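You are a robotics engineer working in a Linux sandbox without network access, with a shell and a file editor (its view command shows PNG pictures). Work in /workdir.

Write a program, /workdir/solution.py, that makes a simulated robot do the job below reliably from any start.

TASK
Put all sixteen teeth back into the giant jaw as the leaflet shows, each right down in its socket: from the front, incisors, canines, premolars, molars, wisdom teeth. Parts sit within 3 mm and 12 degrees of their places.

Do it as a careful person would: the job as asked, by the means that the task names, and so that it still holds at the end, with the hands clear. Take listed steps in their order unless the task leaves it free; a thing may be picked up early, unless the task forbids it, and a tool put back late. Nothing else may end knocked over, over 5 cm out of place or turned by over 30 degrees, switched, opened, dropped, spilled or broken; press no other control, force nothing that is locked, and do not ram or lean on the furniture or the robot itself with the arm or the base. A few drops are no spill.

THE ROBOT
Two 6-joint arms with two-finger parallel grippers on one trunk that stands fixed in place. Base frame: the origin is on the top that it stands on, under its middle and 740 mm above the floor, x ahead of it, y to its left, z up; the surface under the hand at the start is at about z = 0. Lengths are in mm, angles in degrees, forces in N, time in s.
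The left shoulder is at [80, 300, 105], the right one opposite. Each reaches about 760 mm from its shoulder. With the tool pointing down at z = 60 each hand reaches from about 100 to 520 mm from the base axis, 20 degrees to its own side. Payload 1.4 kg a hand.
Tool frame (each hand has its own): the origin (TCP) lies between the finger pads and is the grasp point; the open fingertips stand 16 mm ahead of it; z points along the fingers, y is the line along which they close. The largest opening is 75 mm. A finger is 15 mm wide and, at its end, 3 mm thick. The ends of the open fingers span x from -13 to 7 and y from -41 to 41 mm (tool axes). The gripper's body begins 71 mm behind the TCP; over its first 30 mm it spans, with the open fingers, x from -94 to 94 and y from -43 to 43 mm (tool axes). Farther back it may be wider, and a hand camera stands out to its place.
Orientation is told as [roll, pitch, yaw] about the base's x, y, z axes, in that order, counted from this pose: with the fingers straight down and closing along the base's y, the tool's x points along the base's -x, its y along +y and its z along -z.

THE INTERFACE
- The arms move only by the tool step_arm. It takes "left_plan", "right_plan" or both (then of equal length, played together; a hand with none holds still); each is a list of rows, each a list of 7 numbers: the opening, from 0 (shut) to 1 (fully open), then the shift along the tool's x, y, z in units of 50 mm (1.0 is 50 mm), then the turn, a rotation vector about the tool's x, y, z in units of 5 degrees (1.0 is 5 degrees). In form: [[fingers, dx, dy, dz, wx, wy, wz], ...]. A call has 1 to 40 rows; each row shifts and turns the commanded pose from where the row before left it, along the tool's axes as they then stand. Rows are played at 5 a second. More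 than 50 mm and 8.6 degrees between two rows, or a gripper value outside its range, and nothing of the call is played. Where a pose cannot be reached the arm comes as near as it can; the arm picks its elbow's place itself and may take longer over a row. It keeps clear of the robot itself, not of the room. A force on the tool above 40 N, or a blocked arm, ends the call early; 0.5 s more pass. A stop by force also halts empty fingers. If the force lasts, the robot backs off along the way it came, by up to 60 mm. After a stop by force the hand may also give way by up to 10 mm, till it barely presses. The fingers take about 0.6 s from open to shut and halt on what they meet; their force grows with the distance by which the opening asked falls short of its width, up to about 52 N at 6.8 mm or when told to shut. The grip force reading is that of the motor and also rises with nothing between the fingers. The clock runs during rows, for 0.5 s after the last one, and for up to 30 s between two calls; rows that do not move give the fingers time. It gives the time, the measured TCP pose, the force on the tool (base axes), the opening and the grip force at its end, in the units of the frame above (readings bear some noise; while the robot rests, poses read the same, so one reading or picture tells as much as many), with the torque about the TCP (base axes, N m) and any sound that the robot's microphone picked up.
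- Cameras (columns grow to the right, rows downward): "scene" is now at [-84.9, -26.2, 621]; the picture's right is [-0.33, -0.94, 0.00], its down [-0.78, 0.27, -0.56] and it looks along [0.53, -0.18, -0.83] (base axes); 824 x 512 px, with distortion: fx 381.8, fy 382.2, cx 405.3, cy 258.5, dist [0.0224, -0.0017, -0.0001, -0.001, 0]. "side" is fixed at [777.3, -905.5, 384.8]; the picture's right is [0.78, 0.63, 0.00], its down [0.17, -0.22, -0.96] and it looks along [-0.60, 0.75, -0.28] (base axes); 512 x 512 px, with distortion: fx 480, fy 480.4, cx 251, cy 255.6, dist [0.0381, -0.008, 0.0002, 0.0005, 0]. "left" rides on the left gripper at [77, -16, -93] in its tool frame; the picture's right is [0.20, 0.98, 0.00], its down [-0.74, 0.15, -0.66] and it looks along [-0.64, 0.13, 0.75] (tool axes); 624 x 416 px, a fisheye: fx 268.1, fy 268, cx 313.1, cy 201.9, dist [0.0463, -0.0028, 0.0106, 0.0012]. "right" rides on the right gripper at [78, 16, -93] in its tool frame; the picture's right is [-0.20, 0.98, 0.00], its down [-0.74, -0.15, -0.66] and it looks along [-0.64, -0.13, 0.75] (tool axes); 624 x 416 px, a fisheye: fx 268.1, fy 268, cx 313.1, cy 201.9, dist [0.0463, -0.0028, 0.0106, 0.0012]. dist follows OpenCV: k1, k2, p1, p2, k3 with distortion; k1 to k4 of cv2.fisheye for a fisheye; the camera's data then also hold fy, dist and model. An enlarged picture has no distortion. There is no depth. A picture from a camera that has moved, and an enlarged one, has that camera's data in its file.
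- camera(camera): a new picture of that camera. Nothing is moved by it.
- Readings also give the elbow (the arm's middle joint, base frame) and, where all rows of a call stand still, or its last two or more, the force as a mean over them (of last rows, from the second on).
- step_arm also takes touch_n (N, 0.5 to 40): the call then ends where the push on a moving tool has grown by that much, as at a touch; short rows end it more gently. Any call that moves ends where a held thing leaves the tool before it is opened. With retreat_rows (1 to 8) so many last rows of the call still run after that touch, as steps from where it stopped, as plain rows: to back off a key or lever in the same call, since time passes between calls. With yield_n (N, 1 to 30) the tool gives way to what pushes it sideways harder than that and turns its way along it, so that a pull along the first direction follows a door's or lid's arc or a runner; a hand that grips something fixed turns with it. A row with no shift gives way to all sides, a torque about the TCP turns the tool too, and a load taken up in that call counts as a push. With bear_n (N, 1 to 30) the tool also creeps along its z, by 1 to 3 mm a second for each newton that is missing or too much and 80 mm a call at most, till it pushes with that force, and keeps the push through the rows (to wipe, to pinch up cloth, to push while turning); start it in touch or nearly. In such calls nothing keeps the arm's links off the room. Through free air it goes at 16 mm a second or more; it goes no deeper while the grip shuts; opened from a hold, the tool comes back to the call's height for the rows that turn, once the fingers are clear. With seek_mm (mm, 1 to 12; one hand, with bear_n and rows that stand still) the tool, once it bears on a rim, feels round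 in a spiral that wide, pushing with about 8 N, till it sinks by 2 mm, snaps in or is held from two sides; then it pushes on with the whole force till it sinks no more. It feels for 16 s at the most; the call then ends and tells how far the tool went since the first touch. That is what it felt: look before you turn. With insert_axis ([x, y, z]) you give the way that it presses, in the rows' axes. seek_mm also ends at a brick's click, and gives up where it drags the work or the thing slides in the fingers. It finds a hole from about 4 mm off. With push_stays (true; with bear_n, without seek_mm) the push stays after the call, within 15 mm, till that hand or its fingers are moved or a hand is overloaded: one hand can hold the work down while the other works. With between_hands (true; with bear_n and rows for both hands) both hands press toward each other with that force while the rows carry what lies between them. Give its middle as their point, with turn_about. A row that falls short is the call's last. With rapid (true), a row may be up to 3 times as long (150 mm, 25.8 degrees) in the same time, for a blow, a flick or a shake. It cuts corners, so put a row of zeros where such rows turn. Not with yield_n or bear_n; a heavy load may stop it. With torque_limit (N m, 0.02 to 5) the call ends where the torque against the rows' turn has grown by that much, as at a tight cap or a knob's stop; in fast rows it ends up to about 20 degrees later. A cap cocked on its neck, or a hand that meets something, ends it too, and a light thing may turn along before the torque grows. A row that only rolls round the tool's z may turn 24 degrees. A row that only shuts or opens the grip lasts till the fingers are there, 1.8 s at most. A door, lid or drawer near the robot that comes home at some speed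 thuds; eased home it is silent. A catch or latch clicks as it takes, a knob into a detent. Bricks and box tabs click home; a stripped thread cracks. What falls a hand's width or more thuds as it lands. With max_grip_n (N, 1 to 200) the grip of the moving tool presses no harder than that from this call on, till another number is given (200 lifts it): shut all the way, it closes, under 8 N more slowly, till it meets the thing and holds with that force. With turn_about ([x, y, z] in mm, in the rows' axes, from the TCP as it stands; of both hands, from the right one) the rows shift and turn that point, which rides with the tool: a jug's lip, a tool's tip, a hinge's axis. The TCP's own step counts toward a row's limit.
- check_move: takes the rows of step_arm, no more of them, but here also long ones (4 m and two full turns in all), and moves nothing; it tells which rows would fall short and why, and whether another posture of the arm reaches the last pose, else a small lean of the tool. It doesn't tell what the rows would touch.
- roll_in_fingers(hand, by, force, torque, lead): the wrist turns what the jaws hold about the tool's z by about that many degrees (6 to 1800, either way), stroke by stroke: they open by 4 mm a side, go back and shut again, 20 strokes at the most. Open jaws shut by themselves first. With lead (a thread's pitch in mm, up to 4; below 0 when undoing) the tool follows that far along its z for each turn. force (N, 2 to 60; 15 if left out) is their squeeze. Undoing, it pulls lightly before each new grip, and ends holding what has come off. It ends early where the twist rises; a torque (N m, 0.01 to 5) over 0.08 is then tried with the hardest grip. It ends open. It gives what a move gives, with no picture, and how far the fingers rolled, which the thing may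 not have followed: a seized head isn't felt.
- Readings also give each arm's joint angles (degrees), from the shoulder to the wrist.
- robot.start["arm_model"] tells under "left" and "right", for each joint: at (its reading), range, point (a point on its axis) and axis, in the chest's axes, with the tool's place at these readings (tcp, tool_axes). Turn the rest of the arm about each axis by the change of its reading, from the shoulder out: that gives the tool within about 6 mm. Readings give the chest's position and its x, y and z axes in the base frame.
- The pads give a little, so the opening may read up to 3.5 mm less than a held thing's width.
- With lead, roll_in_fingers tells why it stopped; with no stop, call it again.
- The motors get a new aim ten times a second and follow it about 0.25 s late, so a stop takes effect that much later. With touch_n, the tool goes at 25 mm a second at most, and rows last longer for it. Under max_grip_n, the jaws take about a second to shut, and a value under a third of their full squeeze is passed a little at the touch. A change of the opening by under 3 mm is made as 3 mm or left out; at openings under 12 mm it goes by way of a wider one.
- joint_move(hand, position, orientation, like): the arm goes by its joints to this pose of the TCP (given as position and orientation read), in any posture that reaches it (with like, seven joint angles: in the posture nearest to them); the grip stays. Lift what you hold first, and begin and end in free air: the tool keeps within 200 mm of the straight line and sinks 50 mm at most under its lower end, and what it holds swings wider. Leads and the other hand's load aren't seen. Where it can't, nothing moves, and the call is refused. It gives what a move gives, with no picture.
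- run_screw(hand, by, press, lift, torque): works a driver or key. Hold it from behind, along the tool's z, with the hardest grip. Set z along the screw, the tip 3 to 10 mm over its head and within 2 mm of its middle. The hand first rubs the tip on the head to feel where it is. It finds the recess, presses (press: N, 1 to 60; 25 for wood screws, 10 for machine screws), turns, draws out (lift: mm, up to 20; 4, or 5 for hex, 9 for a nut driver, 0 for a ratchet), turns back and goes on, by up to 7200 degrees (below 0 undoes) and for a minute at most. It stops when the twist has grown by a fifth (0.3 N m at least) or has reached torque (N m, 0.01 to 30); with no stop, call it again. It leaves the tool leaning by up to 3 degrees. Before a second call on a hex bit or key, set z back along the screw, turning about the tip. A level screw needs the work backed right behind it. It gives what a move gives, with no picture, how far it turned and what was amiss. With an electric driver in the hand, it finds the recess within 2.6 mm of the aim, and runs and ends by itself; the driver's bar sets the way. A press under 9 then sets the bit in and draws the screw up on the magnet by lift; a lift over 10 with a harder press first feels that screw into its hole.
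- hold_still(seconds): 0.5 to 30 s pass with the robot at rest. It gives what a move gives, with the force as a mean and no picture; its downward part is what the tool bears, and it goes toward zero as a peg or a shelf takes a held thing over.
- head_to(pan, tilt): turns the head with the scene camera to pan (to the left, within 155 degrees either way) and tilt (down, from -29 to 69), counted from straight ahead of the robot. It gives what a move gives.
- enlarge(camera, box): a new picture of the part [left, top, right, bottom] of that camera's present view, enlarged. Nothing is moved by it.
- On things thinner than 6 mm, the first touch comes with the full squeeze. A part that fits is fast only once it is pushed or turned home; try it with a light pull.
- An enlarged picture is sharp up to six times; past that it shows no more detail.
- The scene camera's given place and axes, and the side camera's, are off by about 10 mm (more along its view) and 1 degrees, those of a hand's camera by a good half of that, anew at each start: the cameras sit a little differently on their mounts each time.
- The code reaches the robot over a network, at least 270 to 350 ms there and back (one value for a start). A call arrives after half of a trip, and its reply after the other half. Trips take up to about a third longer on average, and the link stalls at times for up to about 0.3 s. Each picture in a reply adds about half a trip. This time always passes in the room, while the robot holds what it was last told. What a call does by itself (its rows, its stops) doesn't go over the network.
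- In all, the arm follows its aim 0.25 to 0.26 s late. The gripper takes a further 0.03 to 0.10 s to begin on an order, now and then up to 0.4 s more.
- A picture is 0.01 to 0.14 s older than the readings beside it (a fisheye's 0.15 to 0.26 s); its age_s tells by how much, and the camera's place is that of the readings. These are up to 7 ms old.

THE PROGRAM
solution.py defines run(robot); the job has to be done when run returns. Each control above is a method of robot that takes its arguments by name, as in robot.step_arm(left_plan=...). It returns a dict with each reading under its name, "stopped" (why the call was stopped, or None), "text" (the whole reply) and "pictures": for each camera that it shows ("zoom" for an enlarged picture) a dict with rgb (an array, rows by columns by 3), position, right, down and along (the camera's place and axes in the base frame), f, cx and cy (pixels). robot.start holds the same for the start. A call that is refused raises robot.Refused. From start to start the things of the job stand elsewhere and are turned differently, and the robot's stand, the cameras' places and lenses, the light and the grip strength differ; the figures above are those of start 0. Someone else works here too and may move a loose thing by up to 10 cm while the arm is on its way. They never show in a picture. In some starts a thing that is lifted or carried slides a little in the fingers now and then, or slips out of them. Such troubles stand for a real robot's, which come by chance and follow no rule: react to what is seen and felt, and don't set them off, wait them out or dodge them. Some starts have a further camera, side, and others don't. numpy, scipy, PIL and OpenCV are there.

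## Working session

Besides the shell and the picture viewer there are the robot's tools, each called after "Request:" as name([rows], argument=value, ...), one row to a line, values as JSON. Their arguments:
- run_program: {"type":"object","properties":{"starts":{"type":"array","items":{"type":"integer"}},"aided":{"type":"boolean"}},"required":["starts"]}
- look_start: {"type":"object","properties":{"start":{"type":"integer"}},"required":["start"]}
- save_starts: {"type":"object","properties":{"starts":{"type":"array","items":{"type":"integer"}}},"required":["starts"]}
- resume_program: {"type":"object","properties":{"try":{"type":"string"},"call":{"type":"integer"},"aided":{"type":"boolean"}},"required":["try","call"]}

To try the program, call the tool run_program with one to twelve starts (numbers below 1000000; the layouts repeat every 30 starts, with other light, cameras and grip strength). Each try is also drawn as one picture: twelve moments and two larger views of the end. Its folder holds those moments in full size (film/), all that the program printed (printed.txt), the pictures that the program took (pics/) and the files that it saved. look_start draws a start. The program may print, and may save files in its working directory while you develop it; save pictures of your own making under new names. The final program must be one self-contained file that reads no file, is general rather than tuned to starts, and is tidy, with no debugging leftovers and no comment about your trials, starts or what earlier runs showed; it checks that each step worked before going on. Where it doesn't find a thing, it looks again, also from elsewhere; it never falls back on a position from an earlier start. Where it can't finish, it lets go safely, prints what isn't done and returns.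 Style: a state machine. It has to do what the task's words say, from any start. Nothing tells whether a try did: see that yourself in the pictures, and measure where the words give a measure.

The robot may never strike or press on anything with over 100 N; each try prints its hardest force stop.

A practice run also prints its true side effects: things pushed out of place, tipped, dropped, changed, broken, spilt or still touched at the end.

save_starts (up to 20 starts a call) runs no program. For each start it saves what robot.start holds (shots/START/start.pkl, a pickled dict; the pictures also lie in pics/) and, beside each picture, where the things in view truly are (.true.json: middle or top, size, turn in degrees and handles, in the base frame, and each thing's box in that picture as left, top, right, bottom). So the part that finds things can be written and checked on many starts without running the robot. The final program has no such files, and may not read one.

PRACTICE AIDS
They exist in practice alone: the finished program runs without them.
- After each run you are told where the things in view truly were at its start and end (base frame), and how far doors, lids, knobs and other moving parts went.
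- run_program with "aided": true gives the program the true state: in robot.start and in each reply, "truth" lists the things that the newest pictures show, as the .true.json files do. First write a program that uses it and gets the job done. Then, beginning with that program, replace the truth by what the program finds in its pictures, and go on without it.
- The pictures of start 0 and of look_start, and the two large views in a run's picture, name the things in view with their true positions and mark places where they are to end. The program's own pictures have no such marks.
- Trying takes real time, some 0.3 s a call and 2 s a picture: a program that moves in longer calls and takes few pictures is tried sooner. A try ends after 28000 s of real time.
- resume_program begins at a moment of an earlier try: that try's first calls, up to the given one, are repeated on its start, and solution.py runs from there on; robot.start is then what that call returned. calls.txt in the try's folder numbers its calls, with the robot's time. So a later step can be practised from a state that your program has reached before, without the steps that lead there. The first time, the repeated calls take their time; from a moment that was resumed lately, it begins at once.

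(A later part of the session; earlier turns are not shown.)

Request:
run_program(starts=[1,2,4,5], aided=true)

```text
start 1: the program ran to its end; ended at 303 s after 167 calls; force stops 0; side effects: none; picture: runs/011_start1/film.png
truly, at the start (base frame, mm): premolar tooth middle [287.0, 196.0, 32.0], turned -90.0 degrees; incisor tooth middle [287.0, 140.0, 34.0], turned -90.0 degrees; molar tooth middle [287.0, 84.0, 31.0], turned -90.0 degrees; canine tooth middle [287.0, 28.0, 37.0], turned -90.0 degrees; molar tooth middle [353.0, 196.0, 31.0], turned -90.0 degrees; wisdom tooth middle [353.0, 140.0, 30.0], turned -90.0 degrees; incisor tooth middle [353.0, 84.0, 34.0], turned -90.0 degrees; premolar tooth middle [353.0, 28.0, 32.0], turned -90.0 degrees; incisor tooth middle [287.0, -348.0, 34.0], turned -90.0 degrees; molar tooth middle [287.0, -404.0, 31.0], turned -90.0 degrees; premolar tooth middle [287.0, -460.0, 32.0], turned -90.0 degrees; incisor tooth middle [287.0, -516.0, 34.0], turned -90.0 degrees; wisdom tooth middle [353.0, -348.0, 30.0], turned -90.0 degrees; premolar tooth middle [353.0, -404.0, 32.0], turned -90.0 degrees; canine tooth middle [353.0, -460.0, 37.0], turned -90.0 degrees; molar tooth middle [353.0, -516.0, 31.0], turned -90.0 degrees
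truly, at the end (base frame, mm): premolar tooth middle [287.0, 196.0, 32.0], turned -90.0 degrees; incisor tooth middle [228.0, -189.0, 48.0], turned -63.0 degrees; molar tooth middle [287.0, 84.0, 31.0], turned -90.0 degrees; canine tooth middle [287.0, 28.0, 37.0], turned -90.0 degrees; molar tooth middle [353.0, 196.0, 31.0], turned -90.0 degrees; wisdom tooth middle [353.0, 140.0, 30.0], turned -90.0 degrees; incisor tooth middle [222.0, -150.0, 48.0], turned -98.0 degrees; premolar tooth middle [353.0, 28.0, 32.0], turned -90.0 degrees; incisor tooth middle [287.0, -348.0, 34.0], turned -90.0 degrees; molar tooth middle [287.0, -404.0, 31.0], turned -90.0 degrees; premolar tooth middle [259.0, -219.0, 46.0], turned -24.0 degrees; incisor tooth middle [223.0, -169.0, 48.0], turned -83.0 degrees; wisdom tooth middle [353.0, -348.0, 30.0], turned -90.0 degrees; premolar tooth middle [353.0, -404.0, 32.0], turned -90.0 degrees; canine tooth middle [353.0, -460.0, 37.0], turned -90.0 degrees; molar tooth middle [353.0, -516.0, 31.0], turned -90.0 degrees
  -0.27 -0.12 -0.14] w 33.0 TRUE premo [259.0, -219.0, 46.0] yaw -24.0 tilt 0 foot 21.0
[ 155  279.4]    locate: sup 0.95 n 297 d [-0.37  0.38 -0.19  0.01  0.07  0.06] sd [0.8 0.7 0.8 0.3 0.2 0.2] -> [0.2 0.1 0.4 0.2 0.1 0.1] 0.2s
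[ 155  279.4]    see_standing: sup 0.71 n 66 d [-0.09  0.14  0.38  0.97 -0.29  1.77] sd [0.7 0.7 4.  1.5 1.5 3. ] -> [0.5 0.2 0.7 1.2 1.4 2.4] 0.1s
[ 155  279.4] check -> choose 0.3s seat [-0.09  0.14  0.38  0.97 -0.29  1.77] TRUE premo [259.0, -219.0, 46.0] yaw -24.0 tilt 0 foot 21.0
[ 155  279.4] choose -> approach 0.2s =========== premolar [282. 201.  35.] -> [256. -97.  47.] right turn 180 lean 25
[ 156  285.7]       play r 22 pos [288.2 195.1  93. ] lag [-0.3 -2.1  0.8] F [-0.4, -0.1, -0.7] w 40.0 0.0 
[ 157  285.7]    locate: sup 0.92 n 396 d [-1.28  1.25  0.87  0.31  0.37  0.02] sd [1.4 1.3 1.3 0.4 0.4 0.4] -> [0.1 0.2 0.3 0.2 0.2 0.1] 0.2s
[ 157  285.7]    see_standing: sup 0.79 n 66 d [-0.08 -0.03 -0.05 -0.1   0.47  0.55] sd [1.  1.  0.5 1.  1.  3. ] -> [0.4 0.2 0.4 0.9 0.9 2.2] 0.1s
[ 158  288.2]       play r 4 pos [288.3 196.6  87.3] lag [ 0.9 -2.7  3.7] F [-0.4, 1.0, -0.4] w 40.0 0.1 
[ 159  289.8]       play r 4 pos [288.1 198.2  74. ] lag [ 1.7 -3.3  0.9] F [0.0, -1.1, 0.7] w 40.0 0.0 
[ 159  289.8]     glide 2 calls, off [ 0.7 -0.6 -2. ] 0.5 
[ 160  289.8]    locate: sup 0.83 n 388 d [-0.38  0.3   0.15  0.07  0.13  0.01] sd [0.5 0.5 0.6 0.2 0.2 0.2] -> [0.1 0.1 0.3 0.2 0.2 0.1] 0.2s
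[ 160  289.8]    see_standing: sup 0.43 n 71 d [-0.12  0.06 -0.12 -0.03 -0.    0.16] sd [1.  1.  0.5 1.  1.  3. ] -> [0.5 0.2 0.4 0.9 1.  2.7] 0.1s
[ 160  289.8] Stopped: tooth not seen
[ 163  293.1]       play r 3 pos [288.2 200.5 120.4] lag [ 1.8 -1.  -2.7] F [-0.7, -0.7, -0.7] w 40.0 0.0 
[ 164  294.5]       play r 3 pos [288.  199.8 121.1] lag [ 1.6 -1.7 -2. ] F [0.7, 0.9, 0.5] w 50.0 0.0 
[ 165  301.8]       play r 32 pos [ 167.8 -591.3  151.3] lag [-2.2 -1.3  1.3] F [-0.3, 2.2, -0.9] w 50.0 0.1 
[ 167  301.8] Stopped: no way to fetch a premolar
[ 167  301.8] Stopped: no way to fetch a premolar
[ 167  301.8] Stopped: no way to fetch a premolar
[ 167  301.8] Stopped: no way to fetch a molar
[ 167  301.8] Stopped: no way to fetch a molar
[ 167  301.8] Stopped: no way to fetch a molar
[ 167  301.8] Stopped: no way to fetch a molar
[ 167  301.8] Stopped: no way to fetch a wisdom tooth
[ 167  301.8] Stopped: no way to fetch a wisdom tooth
[ 167  301.8] choose -> finish 0.0s 
[ 167  301.8] finish -> None 0.0s 
[ 167  301.8] END real 252

start 2: the program ran to its end; ended at 663 s after 396 calls; force stops 0; side effects: none; picture: runs/011_start2/film.png
truly, at the start (base frame, mm): premolar tooth middle [287.0, 196.0, 32.0], turned -90.0 degrees; incisor tooth middle [287.0, 140.0, 34.0], turned -90.0 degrees; molar tooth middle [287.0, 84.0, 31.0], turned -90.0 degrees; canine tooth middle [287.0, 28.0, 37.0], turned -90.0 degrees; molar tooth middle [353.0, 196.0, 31.0], turned -90.0 degrees; wisdom tooth middle [353.0, 140.0, 30.0], turned -90.0 degrees; incisor tooth middle [353.0, 84.0, 34.0], turned -90.0 degrees; premolar tooth middle [353.0, 28.0, 32.0], turned -90.0 degrees; incisor tooth middle [287.0, -348.0, 34.0], turned -90.0 degrees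; molar tooth middle [287.0, -404.0, 31.0], turned -90.0 degrees; premolar tooth middle [287.0, -460.0, 32.0], turned -90.0 degrees; incisor tooth middle [287.0, -516.0, 34.0], turned -90.0 degrees; wisdom tooth middle [353.0, -348.0, 30.0], turned -90.0 degrees; premolar tooth middle [353.0, -404.0, 32.0], turned -90.0 degrees; canine tooth middle [353.0, -460.0, 37.0], turned -90.0 degrees; molar tooth middle [353.0, -516.0, 31.0], turned -90.0 degrees
truly, at the end (base frame, mm): premolar tooth middle [287.0, 196.0, 32.0], turned -90.0 degrees; incisor tooth middle [228.0, -132.0, 48.0], turned -114.0 degrees; molar tooth middle [308.0, -82.0, 45.0], turned -162.0 degrees; canine tooth middle [240.0, -206.0, 51.0], turned -43.0 degrees; molar tooth middle [287.0, 84.0, 31.0], turned -94.0 degrees; wisdom tooth middle [353.0, 140.0, 30.0], turned -90.0 degrees; incisor tooth middle [223.0, -151.0, 48.0], turned -97.0 degrees; premolar tooth middle [259.0, -102.0, 46.0], turned -151.0 degrees; incisor tooth middle [222.0, -170.0, 48.0], turned -82.0 degrees; molar tooth middle [308.0, -239.0, 45.0], turned -16.0 degrees; premolar tooth middle [259.0, -219.0, 46.0], turned -28.0 degrees; incisor tooth middle [228.0, -188.0, 48.0], turned -65.0 degrees; wisdom tooth middle [353.0, -348.0, 30.0], turned -90.0 degrees; premolar tooth middle [353.0, -404.0, 32.0], turned -90.0 degrees; canine tooth middle [353.0, -460.0, 37.0], turned -90.0 degrees; molar tooth middle [343.0, -247.0, 45.0], turned -10.0 degrees
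 locate: sup 0.94 n 357 d [-0.11  0.09 -0.28 -0.    0.03 -0.1 ] sd [0.7 0.7 0.7 0.2 0.2 0.2] -> [0.1 0.1 0.2 0.1 0.1 0.1] 0.2s
[ 384  638.6] align -> insert 0.6s held vs plan [ 0.08 -0.24  1.3  -0.57  3.09 -0.29] w 29.0 TRUE molar [286.0, 83.0, 62.0] yaw -91.0 tilt 2 foot 37.0 off [ 0.28 -1.66 31.67  0.04  0.42  0.27]
[ 385  640.8]       play l 3 pos [281.3  74.1  86.9] lag [-0.6 -0.5  2.3] F [0.3, 0.4, 0.6] w 29.0 22.8 
[ 386  642.2]       play l 3 pos [280.   76.1  79. ] lag [-1.   1.   0.8] F [-1.3, 1.8, -0.5] w 29.0 22.6 
[ 387  643.6]       play l 3 pos [281.2  75.   76. ] lag [-0.3  1.   1.9] F [-1.0, 0.3, -0.6] w 29.0 22.0 
[ 388  645.0]       play l 3 pos [280.5  74.8  70.1] lag [-0.9  0.9  1.2] F [-1.1, -1.0, 0.3] w 29.0 22.3 
[ 388  645.0]     glide 4 calls, off [-0.5 -0.1 -0.4] 0.1 
[ 389  646.4]       play l 3 pos [281.1  75.3  67.9] lag [-0.5  1.4  3.1] F [-1.6, 0.2, 1.5] w 29.0 22.3 
[ 390  647.8]       play l 3 pos [280.9  75.1  67.7] lag [-0.6  1.7  8.2] F [-0.3, 0.7, 6.8] w 29.0 22.4 
[ 391  649.4]       play l 4 pos [280.8  74.9  67.2] lag [-0.9  1.8 15.7] F [0.0, 1.0, 10.3] w 29.0 22.2 
[ 392  650.6]       play l 2 pos [281.   75.3  67. ] lag [-1.   2.4 17. ] F [-0.8, 1.2, 11.0] w 29.0 22.4 
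[ 392  650.6]     glide 4 calls, off [-0.1  0.6  9. ] 0.3 
[ 393  652.4]       play l 4 pos [280.3  75.   56.2] lag [-1.7  2.1  6.2] F [-1.2, 1.8, 3.1] w 38.8 0.3 
[ 394  655.2]       play l 10 pos [290.   84.1  75.6] lag [-2.  -0.7 -4.2] F [-1.6, 1.5, -1.1] w 38.8 0.1 
[ 394  655.2]     glide 1 calls, off [ -0.3  -2.8 -10.4] 0.7 
[ 394  655.2] insert -> check 0.0s held vs plan [ 0.08 -0.24  1.3  -0.57  3.09 -0.29] w 38.8 TRUE molar [287.0, 84.0, 31.0] yaw -94.0 tilt 0 foot 7.0
[ 395  655.2]    locate: sup 0.94 n 379 d [ 0.46  0.74  0.19  0.01 -0.1   0.1 ] sd [0.7 0.7 0.7 0.2 0.2 0.2] -> [0.1 0.1 0.2 0.1 0.1 0.1] 0.2s
[ 395  655.2]    see_standing: sup 0.86 n 59 d [ 0.08  0.02  0.23  0.34  0.07 -1.62] sd [0.7 0.7 4.  1.5 1.5 3. ] -> [0.5 0.2 0.5 1.3 1.3 1.5] 0.0s
[ 395  655.2] check -> choose 0.3s seat [ 0.08  0.02  0.23  0.34  0.07 -1.62] TRUE molar [287.0, 84.0, 31.0] yaw -94.0 tilt 0 foot 7.0
[ 395  655.2] Stopped: no way to fetch a molar
[ 395  655.2] Stopped: no way to fetch a wisdom tooth
[ 395  655.2] Stopped: no way to fetch a wisdom tooth
[ 395  655.2] choose -> finish 0.0s 
[ 396  662.4]       play l 25 pos [150.4 480.1 149.5] lag [ 0.4  0.1 -0.5] F [0.0, -1.1, -0.8] w 38.8 0.2 
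[ 396  662.4] finish -> None 0.0s 
[ 396  662.4] END real 552

start 4: the program ran to its end; ended at 324 s after 184 calls; force stops 0; side effects: none; picture: runs/011_start4/film.png
truly, at the start (base frame, mm): premolar tooth middle [287.0, 196.0, 32.0], turned -90.0 degrees; incisor tooth middle [287.0, 140.0, 34.0], turned -90.0 degrees; molar tooth middle [287.0, 84.0, 31.0], turned -90.0 degrees; canine tooth middle [287.0, 28.0, 37.0], turned -90.0 degrees; molar tooth middle [353.0, 196.0, 31.0], turned -90.0 degrees; wisdom tooth middle [353.0, 140.0, 30.0], turned -90.0 degrees; incisor tooth middle [353.0, 84.0, 34.0], turned -90.0 degrees; premolar tooth middle [353.0, 28.0, 32.0], turned -90.0 degrees; incisor tooth middle [287.0, -348.0, 34.0], turned -90.0 degrees; molar tooth middle [287.0, -404.0, 31.0], turned -90.0 degrees; premolar tooth middle [287.0, -460.0, 32.0], turned -90.0 degrees; incisor tooth middle [287.0, -516.0, 34.0], turned -90.0 degrees; wisdom tooth middle [353.0, -348.0, 30.0], turned -90.0 degrees; premolar tooth middle [353.0, -404.0, 32.0], turned -90.0 degrees; canine tooth middle [353.0, -460.0, 37.0], turned -90.0 degrees; molar tooth middle [353.0, -516.0, 31.0], turned -90.0 degrees
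truly, at the end (base frame, mm): premolar tooth middle [287.0, 196.0, 32.0], turned -90.0 degrees; incisor tooth middle [228.0, -188.0, 48.0], turned -67.0 degrees; molar tooth middle [287.0, 84.0, 31.0], turned -90.0 degrees; canine tooth middle [287.0, 28.0, 37.0], turned -90.0 degrees; molar tooth middle [353.0, 196.0, 31.0], turned -90.0 degrees; wisdom tooth middle [353.0, 140.0, 30.0], turned -90.0 degrees; incisor tooth middle [222.0, -150.0, 48.0], turned -96.0 degrees; premolar tooth middle [353.0, 28.0, 32.0], turned -90.0 degrees; incisor tooth middle [287.0, -348.0, 34.0], turned -90.0 degrees; molar tooth middle [287.0, -404.0, 31.0], turned -90.0 degrees; premolar tooth middle [258.0, -219.0, 46.0], turned -29.0 degrees; incisor tooth middle [223.0, -170.0, 48.0], turned -83.0 degrees; wisdom tooth middle [353.0, -348.0, 30.0], turned -90.0 degrees; premolar tooth middle [353.0, -404.0, 32.0], turned -90.0 degrees; canine tooth middle [353.0, -460.0, 37.0], turned -90.0 degrees; molar tooth middle [353.0, -516.0, 31.0], turned -90.0 degrees
.1  -0.3 ] sd [1.  1.  0.5 1.  1.  3. ] -> [0.3 0.2 0.4 1.  0.9 1.3] 0.1s
[ 165  299.8]       play r 4 pos [283.   80.   94.7] lag [-0.5 -3.6 16.9] F [-0.7, -0.4, -0.3] w 46.0 0.0 
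[ 166  300.8]       play r 3 pos [283.   80.   94.7] lag [-0.7 -4.8 24.6] F [0.5, -0.1, -0.1] w 46.0 0.1 
[ 167  302.5]       play r 4 pos [283.   80.   94.6] lag [-1.2 -6.7 32.8] F [-0.1, 0.3, -0.6] w 46.0 0.2 
[ 167  302.5]     glide 3 calls, off [-0.5 -2.1 24.8] 0.8 
[ 168  302.5]    locate: sup 0.87 n 533 d [-0.03 -0.01  0.02  0.    0.04  0.  ] sd [0.3 0.3 0.3 0.1 0.2 0.1] -> [0.1 0.1 0.1 0.1 0.1 0.1] 0.0s
[ 168  302.5]    see_standing: sup 0.91 n 73 d [ 0.07 -0.    0.1   0.01  0.1  -0.01] sd [1.  1.  0.5 1.  1.  3. ] -> [0.3 0.2 0.4 1.  1.  1.3] 0.1s
[ 169  304.1]       play r 3 pos [282.9  80.   94.6] lag [-1.5 -7.2 40.2] F [-0.6, -0.9, -0.1] w 46.0 0.1 
[ 170  306.1]       play r 6 pos [282.8  80.9 110.6] lag [-1.7 -6.8 38.6] F [-1.6, -0.6, -0.8] w 46.0 0.1 
[ 171  307.5]       play r 3 pos [282.7  80.9 105.1] lag [-2.1 -7.1 40.5] F [0.5, 0.1, 0.1] w 46.0 0.1 
[ 172  309.1]       play r 3 pos [283.   81.9  95.2] lag [-2.4 -6.8 38. ] F [2.3, 2.9, 1.6] w 46.0 0.0 
[ 173  310.1]       play r 3 pos [283.2  81.7  94.6] lag [-2.7 -7.3 44.8] F [-0.3, -0.5, 0.6] w 46.0 0.0 
[ 174  311.3]       play r 2 pos [283.6  82.1  95.9] lag [-2.6 -7.1 46.1] F [-0.5, -0.4, -0.9] w 46.0 0.0 
[ 175  312.5]       play r 2 pos [283.7  82.2  95.8] lag [-2.5 -7.  46. ] F [-0.9, -1.3, 0.8] w 46.0 0.1 
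[ 176  313.8]       play r 2 pos [283.7  82.2  95.8] lag [-2.4 -6.9 46. ] F [-1.4, -1.6, 0.1] w 46.0 0.0 
[ 176  313.8]     glide 8 calls, off [ 0.1  0.  38. ] 0.2 
[ 176  313.8] approach -> grasp 0.5s 
[ 177  317.9]       play r 7 pos [283.7  82.6  95.8] lag [-2.4 -6.5 46. ] F [0.5, -0.5, -0.4] w 0.0 32.6 
[ 177  317.9] Stopped: grip failed
[ 180  319.9]       play r 3 pos [283.4  82.8 102.4] lag [-2.7 -6.3  2.6] F [-0.6, -1.4, -0.4] w 0.0 32.4 
[ 181  321.5]       play r 3 pos [283.9  82.8 101.9] lag [-2.2 -6.3  2.1] F [-1.2, -0.1, 0.9] w 10.0 0.2 
[ 182  322.7]       play r 28 pos [284.6  81.5 123.7] lag [114.6 671.5 -26.3] F [-2.1, -3.8, -1.2] w 10.0 0.1 
[ 184  322.7] Stopped: no way to fetch a molar
[ 184  322.7] Stopped: no way to fetch a molar
[ 184  322.7] Stopped: no way to fetch a molar
[ 184  322.7] Stopped: no way to fetch a wisdom tooth
[ 184  322.7] Stopped: no way to fetch a wisdom tooth
[ 184  322.7] choose -> finish 0.0s 
[ 184  322.7] finish -> None 0.0s 
[ 184  322.7] END real 250

start 5: the program ran to its end; ended at 567 s after 359 calls; force stops 0; side effects: none; picture: runs/011_start5/film.png
truly, at the start (base frame, mm): premolar tooth middle [287.0, 196.0, 32.0], turned -90.0 degrees; incisor tooth middle [287.0, 140.0, 34.0], turned -90.0 degrees; molar tooth middle [287.0, 84.0, 31.0], turned -90.0 degrees; canine tooth middle [287.0, 28.0, 37.0], turned -90.0 degrees; molar tooth middle [353.0, 196.0, 31.0], turned -90.0 degrees; wisdom tooth middle [353.0, 140.0, 30.0], turned -90.0 degrees; incisor tooth middle [353.0, 84.0, 34.0], turned -90.0 degrees; premolar tooth middle [353.0, 28.0, 32.0], turned -90.0 degrees; incisor tooth middle [287.0, -348.0, 34.0], turned -90.0 degrees; molar tooth middle [287.0, -404.0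, 31.0], turned -90.0 degrees; premolar tooth middle [287.0, -460.0, 32.0], turned -90.0 degrees; incisor tooth middle [287.0, -516.0, 34.0], turned -90.0 degrees; wisdom tooth middle [353.0, -348.0, 30.0], turned -90.0 degrees; premolar tooth middle [353.0, -404.0, 32.0], turned -90.0 degrees; canine tooth middle [353.0, -460.0, 37.0], turned -90.0 degrees; molar tooth middle [353.0, -516.0, 31.0], turned -90.0 degrees
truly, at the end (base frame, mm): premolar tooth middle [287.0, 196.0, 32.0], turned -90.0 degrees; incisor tooth middle [287.0, 140.0, 34.0], turned -90.0 degrees; molar tooth middle [287.0, 84.0, 31.0], turned -90.0 degrees; canine tooth middle [287.0, 28.0, 37.0], turned -90.0 degrees; molar tooth middle [313.0, -80.0, 58.0], turned -163.0 degrees; wisdom tooth middle [353.0, 140.0, 30.0], turned -90.0 degrees; incisor tooth middle [353.0, 84.0, 34.0], turned -90.0 degrees; premolar tooth middle [353.0, 28.0, 32.0], turned -90.0 degrees; incisor tooth middle [222.0, -170.0, 48.0], turned -87.0 degrees; molar tooth middle [284.0, -417.0, 46.0], turned -79.0 degrees; premolar tooth middle [287.0, -460.0, 32.0], turned -90.0 degrees; incisor tooth middle [287.0, -516.0, 34.0], turned -90.0 degrees; wisdom tooth middle [362.0, -307.0, 10.0], turned -65.0 degrees; premolar tooth middle [353.0, -404.0, 32.0], turned -90.0 degrees; canine tooth middle [353.0, -460.0, 37.0], turned -90.0 degrees; molar tooth middle [353.0, -516.0, 31.0], turned -90.0 degrees
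1  22.2] F [0.7, 1.4, 0.8] w 46.3 0.0 
[ 340  534.0]       play r 4 pos [238.3 107.4  88.5] lag [-54.6  21.9  24.7] F [-0.2, 0.1, 0.3] w 46.3 0.0 
[ 340  534.0]     glide 8 calls, off [-47.6  14.9  16.7] 2.3 
[ 341  534.0]    locate: sup 0.73 n 422 d [ 1.36 -0.77 -0.13 -0.02 -0.02 -0.2 ] sd [0.9 0.9 0.9 0.3 0.3 0.2] -> [0.2 0.2 0.3 0.1 0.2 0.1] 0.2s
[ 341  534.0]    see_standing: sup 0.86 n 80 d [ 0.09  0.11  0.08 -0.01  0.11  0.09] sd [1.  1.  0.5 1.  1.  3. ] -> [0.3 0.2 0.4 0.9 0.9 1.4] 0.1s
[ 342  536.5]       play r 4 pos [245.2 106.5  85.1] lag [-54.8  23.3  25.5] F [-0.4, -0.2, 0.3] w 46.3 0.1 
[ 343  539.9]       play r 13 pos [205.1 117.   90.7] lag [-54.   20.6  18.6] F [1.6, 4.2, 1.2] w 46.3 0.0 
[ 344  541.5]       play r 4 pos [210.2 114.8  86.9] lag [-56.   20.7  18.9] F [1.0, 1.1, 0.2] w 46.3 0.1 
[ 345  543.1]       play r 4 pos [217.9 113.6  83.2] lag [-55.4  21.8  19.4] F [-0.4, 0.3, 0.1] w 46.3 0.1 
[ 346  544.7]       play r 4 pos [225.2 111.   78.6] lag [-55.2  21.5  18.9] F [1.6, 2.8, 0.8] w 46.3 0.0 
[ 347  546.4]       play r 4 pos [233.3 109.1  77.1] lag [-54.2  21.9  21.6] F [-0.4, -0.8, -0.5] w 46.3 0.1 
[ 348  548.0]       play r 4 pos [240.  107.7  75.1] lag [-54.6  22.8  23.8] F [-0.1, 1.7, 0.8] w 46.3 0.2 
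[ 349  549.2]       play r 2 pos [240.6 108.3  73.3] lag [-54.   23.4  22. ] F [-1.5, 0.6, 0.1] w 46.3 0.1 
[ 350  550.4]       play r 2 pos [240.6 108.3  73.3] lag [-54.   23.4  22. ] F [0.5, -1.2, -0.4] w 46.3 0.0 
[ 351  551.6]       play r 2 pos [240.7 108.3  73.3] lag [-53.9  23.4  22. ] F [0.3, -1.1, -0.4] w 46.3 0.1 
[ 351  551.6]     glide 10 calls, off [-46.9  16.4  14. ] 2.1 
[ 351  551.6] approach -> grasp 0.6s 
[ 352  555.8]       play r 7 pos [240.5 108.3  72.5] lag [-54.1  23.4  21.2] F [-0.4, 0.9, 0.1] w 0.0 26.8 
[ 352  555.8] Stopped: grip failed
[ 355  558.2]       play r 3 pos [240.6 108.2 123.8] lag [-54.   23.3  22.5] F [0.6, 0.7, 1.1] w 0.0 25.7 
[ 356  559.8]       play r 3 pos [240.7 108.1 123.6] lag [-53.9  23.2  22.3] F [-0.5, -0.3, -0.7] w 9.9 0.1 
[ 357  566.0]       play r 27 pos [ 166.6 -576.8  145.3] lag [-3.4 13.2 -4.7] F [-0.2, 1.0, -1.5] w 9.9 0.1 
[ 359  566.0] Stopped: no way to fetch a molar
[ 359  566.0] Stopped: no way to fetch a molar
[ 359  566.0] Stopped: no way to fetch a molar
[ 359  566.0] Stopped: no way to fetch a wisdom tooth
[ 359  566.0] Stopped: no way to fetch a wisdom tooth
[ 359  566.0] choose -> finish 0.0s 
[ 359  566.0] finish -> None 0.0s 
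[ 359  566.0] END real 412
```

```bash
cd /workdir/dev; for s in 1 2 4 5; do echo "#### $s"; grep -E "choose ->|check ->|STOP |Stopped|END|Traceback|Error|SOUND" ../runs/011_start$s/printed.txt | grep -v "no way" | sed 's/choose -> approach//; s/check -> choose//' | cut -c1-175; done
```

```text
#### 1
[  30   69.8]  0.0s =========== incisor [ 279. -519.   34.] -> [ 219. -172.   47.] right turn -0 lean 10
[  57  115.7]  0.2s seat [-0.09  0.42 -0.06 -0.06  0.07 -0.08] TRUE incis [223.0, -169.0, 48.0] yaw -83.0 tilt 0 foot 21.0
[  57  115.7]  0.1s =========== incisor [348.  89.  33.] -> [ 217. -149.   48.] right turn 180 lean 15
[  90  171.5]  0.3s seat [-0.02 -0.34 -0.1   0.01  0.18 -0.16] TRUE incis [222.0, -150.0, 48.0] yaw -98.0 tilt 0 foot 21.0
[  90  171.5]  0.1s =========== incisor [282. 145.  34.] -> [ 224. -184.   47.] right turn 180 lean 15
[ 123  224.3]  0.3s seat [0.21 0.54 0.03 0.4  0.07 1.11] TRUE incis [228.0, -189.0, 48.0] yaw -63.0 tilt 0 foot 21.0
[ 123  224.3]  0.0s =========== premolar [ 284. -460.   33.] -> [ 256. -215.   47.] right turn -0 lean 10
[ 155  279.4]  0.3s seat [-0.09  0.14  0.38  0.97 -0.29  1.77] TRUE premo [259.0, -219.0, 46.0] yaw -24.0 tilt 0 foot 21.0
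[ 155  279.4]  0.2s =========== premolar [282. 201.  35.] -> [256. -97.  47.] right turn 180 lean 25
[ 160  289.8] Stopped: tooth not seen
[ 167  301.8] choose -> finish 0.0s 
[ 167  301.8] END real 252
#### 2
[  30   68.8]  0.0s =========== incisor [ 288. -347.   33.] -> [ 222. -174.   47.] right turn 180 lean 10
[  58  112.3]  0.2s seat [ 0.03 -0.36  0.35 -0.12  0.14  0.17] TRUE incis [222.0, -170.0, 48.0] yaw -82.0 tilt 0 foot 21.0
[  58  112.3]  0.0s =========== incisor [350.  76.  33.] -> [ 227. -153.   47.] right turn 180 lean 10
[  87  157.6]  0.3s seat [ 0.17  0.63  0.07 -0.02 -0.05  0.09] TRUE incis [223.0, -151.0, 48.0] yaw -97.0 tilt 0 foot 21.0
[  87  157.6]  0.0s =========== incisor [ 295. -518.   34.] -> [ 233. -189.   47.] right turn -0 lean 10
[ 116  207.6]  0.3s seat [-0.04  0.46 -0.05  0.03 -0.01  0.32] TRUE incis [228.0, -188.0, 48.0] yaw -65.0 tilt 0 foot 21.0
[ 116  207.6]  0.1s =========== incisor [289. 141.  34.] -> [ 233. -131.   47.] right turn 180 lean 15
[ 149  259.9]  0.3s seat [ 0.02  0.6  -0.15  0.02  0.09 -0.  ] TRUE incis [228.0, -132.0, 48.0] yaw -114.0 tilt 0 foot 21.0
[ 149  259.9]  0.1s =========== canine [289.  29.  34.] -> [ 246. -206.   47.] right turn 180 lean 10
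[ 181  309.6]  0.3s seat [ 0.38 -0.08  0.13  0.33 -0.22  0.33] TRUE canin [240.0, -206.0, 51.0] yaw -43.0 tilt 0 foot 21.0
[ 181  309.6]  0.0s =========== premolar [ 295. -462.   33.] -> [ 264. -219.   47.] right turn -0 lean 10
[ 211  362.0]  0.3s seat [ 0.06 -0.13  0.36  0.61  0.12 -0.76] TRUE premo [259.0, -219.0, 46.0] yaw -28.0 tilt 0 foot 21.0
[ 211  362.0]  0.0s =========== premolar [355.  29.  34.] -> [ 264. -102.   47.] right turn 180 lean 10
[ 239  408.7]  0.3s seat [ 0.34  0.43  0.22 -0.24  0.13  0.1 ] TRUE premo [259.0, -102.0, 46.0] yaw -151.0 tilt 0 foot 21.0
[ 239  408.7]  0.2s =========== premolar [288. 197.  35.] -> [285. -91.  47.] right turn 180 lean 25
[ 241  413.5] Stopped: tooth not seen
[ 248  424.7]  0.0s =========== molar [ 294. -406.   33.] -> [ 314. -239.   46.] right turn -0 lean 10
[ 277  469.3]  0.2s seat [-0.32 -0.42 -0.05  0.18 -0.34  0.79] TRUE molar [308.0, -239.0, 45.0] yaw -16.0 tilt 0 foot 21.0
[ 277  469.3]  0.0s =========== molar [289.  85.  34.] -> [313. -82.  46.] right turn 180 lean 10
[ 304  512.3]  0.2s seat [ 0.22  0.46  0.24 -0.14  0.27  0.62] TRUE molar [308.0, -82.0, 45.0] yaw -162.0 tilt 0 foot 21.0
[ 304  512.3]  0.1s =========== molar [ 361. -518.   33.] -> [ 294. -406.   33.] right turn -0 lean 0
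[ 332  556.0]  0.3s seat [ 0.34  0.23  0.54 -0.27  0.28  0.44] TRUE molar [287.0, -405.0, 31.0] yaw -89.0 tilt 0 foot 7.0
[ 332  556.0]  0.0s =========== molar [ 295. -406.   33.] -> [ 349. -247.   46.] right turn -0 lean 10
[ 363  602.7]  0.2s seat [ 0.06  0.17  0.18 -0.06  0.2   0.85] TRUE molar [343.0, -247.0, 45.0] yaw -10.0 tilt 0 foot 21.0
[ 363  602.7]  0.2s =========== molar [354. 197.  35.] -> [289.  85.  34.] left turn -0 lean 10
[ 395  655.2]  0.3s seat [ 0.08  0.02  0.23  0.34  0.07 -1.62] TRUE molar [287.0, 84.0, 31.0] yaw -94.0 tilt 0 foot 7.0
[ 395  655.2] choose -> finish 0.0s 
[ 396  662.4] END real 552
#### 4
[  30   69.4]  0.1s =========== incisor [ 286. -520.   34.] -> [ 222. -172.   47.] right turn -0 lean 5
[  56  113.4]  0.2s seat [-0.22  0.4   0.06  0.23  0.3  -0.41] TRUE incis [223.0, -170.0, 48.0] yaw -83.0 tilt 0 foot 21.0
[  56  113.4]  0.1s =========== incisor [358.  87.  33.] -> [ 220. -151.   47.] right turn 180 lean 15
[  85  162.7]  0.3s seat [-0.1  -0.46  0.54  0.38 -0.17  0.37] TRUE incis [222.0, -150.0, 48.0] yaw -96.0 tilt 0 foot 21.0
[  85  162.7]  0.1s =========== incisor [288. 140.  34.] -> [ 228. -190.   47.] right turn 180 lean 15
[ 111  205.8]  0.3s seat [ 0.1   0.28  0.68 -0.35  0.1   0.02] TRUE incis [228.0, -188.0, 48.0] yaw -67.0 tilt 0 foot 21.0
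[ 111  205.8]  0.0s =========== premolar [ 286. -465.   33.] -> [ 260. -220.   47.] right turn -0 lean 10
[ 140  256.4]  0.3s seat [-0.17 -0.41  0.35  0.6  -0.17 -0.39] TRUE premo [258.0, -219.0, 46.0] yaw -29.0 tilt 0 foot 21.0
[ 140  256.4]  0.2s =========== premolar [288. 196.  35.] -> [ 260. -103.   47.] right turn 180 lean 25
[ 142  262.5] Stopped: tooth not seen
[ 149  274.2]  0.1s =========== molar [353. 196.  35.] -> [310. -83.  47.] left turn 180 lean 15
[ 155  284.6] Stopped: tooth not seen
[ 162  290.5]  0.0s =========== molar [289.  83.  34.] -> [311. -84.  47.] right turn 180 lean 10
[ 177  317.9] Stopped: grip failed
[ 184  322.7] choose -> finish 0.0s 
[ 184  322.7] END real 250
#### 5
[  30   70.7]  0.0s =========== incisor [ 282. -350.   33.] -> [ 222. -166.   47.] right turn -0 lean 10
[  59  111.7] Stopped: could not align
[  66  116.8]  0.0s =========== incisor [ 281. -513.   34.] -> [ 216. -165.   48.] right turn -0 lean 5
[  68  118.8] Stopped: tooth not seen
[  75  124.1]  0.1s =========== incisor [360.  87.  33.] -> [ 215. -165.   48.] right turn 180 lean 15
[  78  128.3] Stopped: tooth not seen
[  85  133.9]  0.1s =========== incisor [294. 143.  34.] -> [ 215. -165.   48.] right turn 180 lean 15
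[  88  138.0] Stopped: tooth not seen
[  95  143.2]  0.0s =========== canine [ 344. -461.   33.] -> [ 235. -204.   48.] right turn -0 lean 10
[  97  145.7] Stopped: tooth not seen
[ 104  150.9]  0.0s =========== canine [285.  29.  34.] -> [ 235. -203.   48.] right turn 180 lean 10
[ 140  207.7] Stopped: grip failed
[ 147  215.3]  0.0s =========== premolar [ 345. -404.   33.] -> [ 253. -217.   48.] right turn -0 lean 10
[ 211  319.4] Stopped: lost at lift
[ 215  323.9] SOUND ['heard: thud']
[ 218  327.4]  0.0s =========== premolar [ 278. -459.   33.] -> [ 253. -217.   48.] right turn -0 lean 10
[ 237  360.8] Stopped: grip failed
[ 244  367.7]  0.3s =========== premolar [288. 198.  35.] -> [255. -99.  48.] right turn 180 lean 25
[ 270  420.2] Stopped: grip failed
[ 277  431.3]  0.0s =========== molar [ 279. -403.   33.] -> [ 302. -237.   47.] right turn -0 lean 10
[ 292  457.0] Stopped: grip failed
[ 299  464.3]  0.2s =========== molar [353. 197.  35.] -> [305. -80.  47.] left turn 180 lean 20
[ 323  501.7] Stopped: could not align
[ 330  511.3]  0.0s =========== molar [287.  85.  35.] -> [306. -81.  47.] right turn 180 lean 10
[ 352  555.8] Stopped: grip failed
[ 359  566.0] choose -> finish 0.0s 
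[ 359  566.0] END real 412
```

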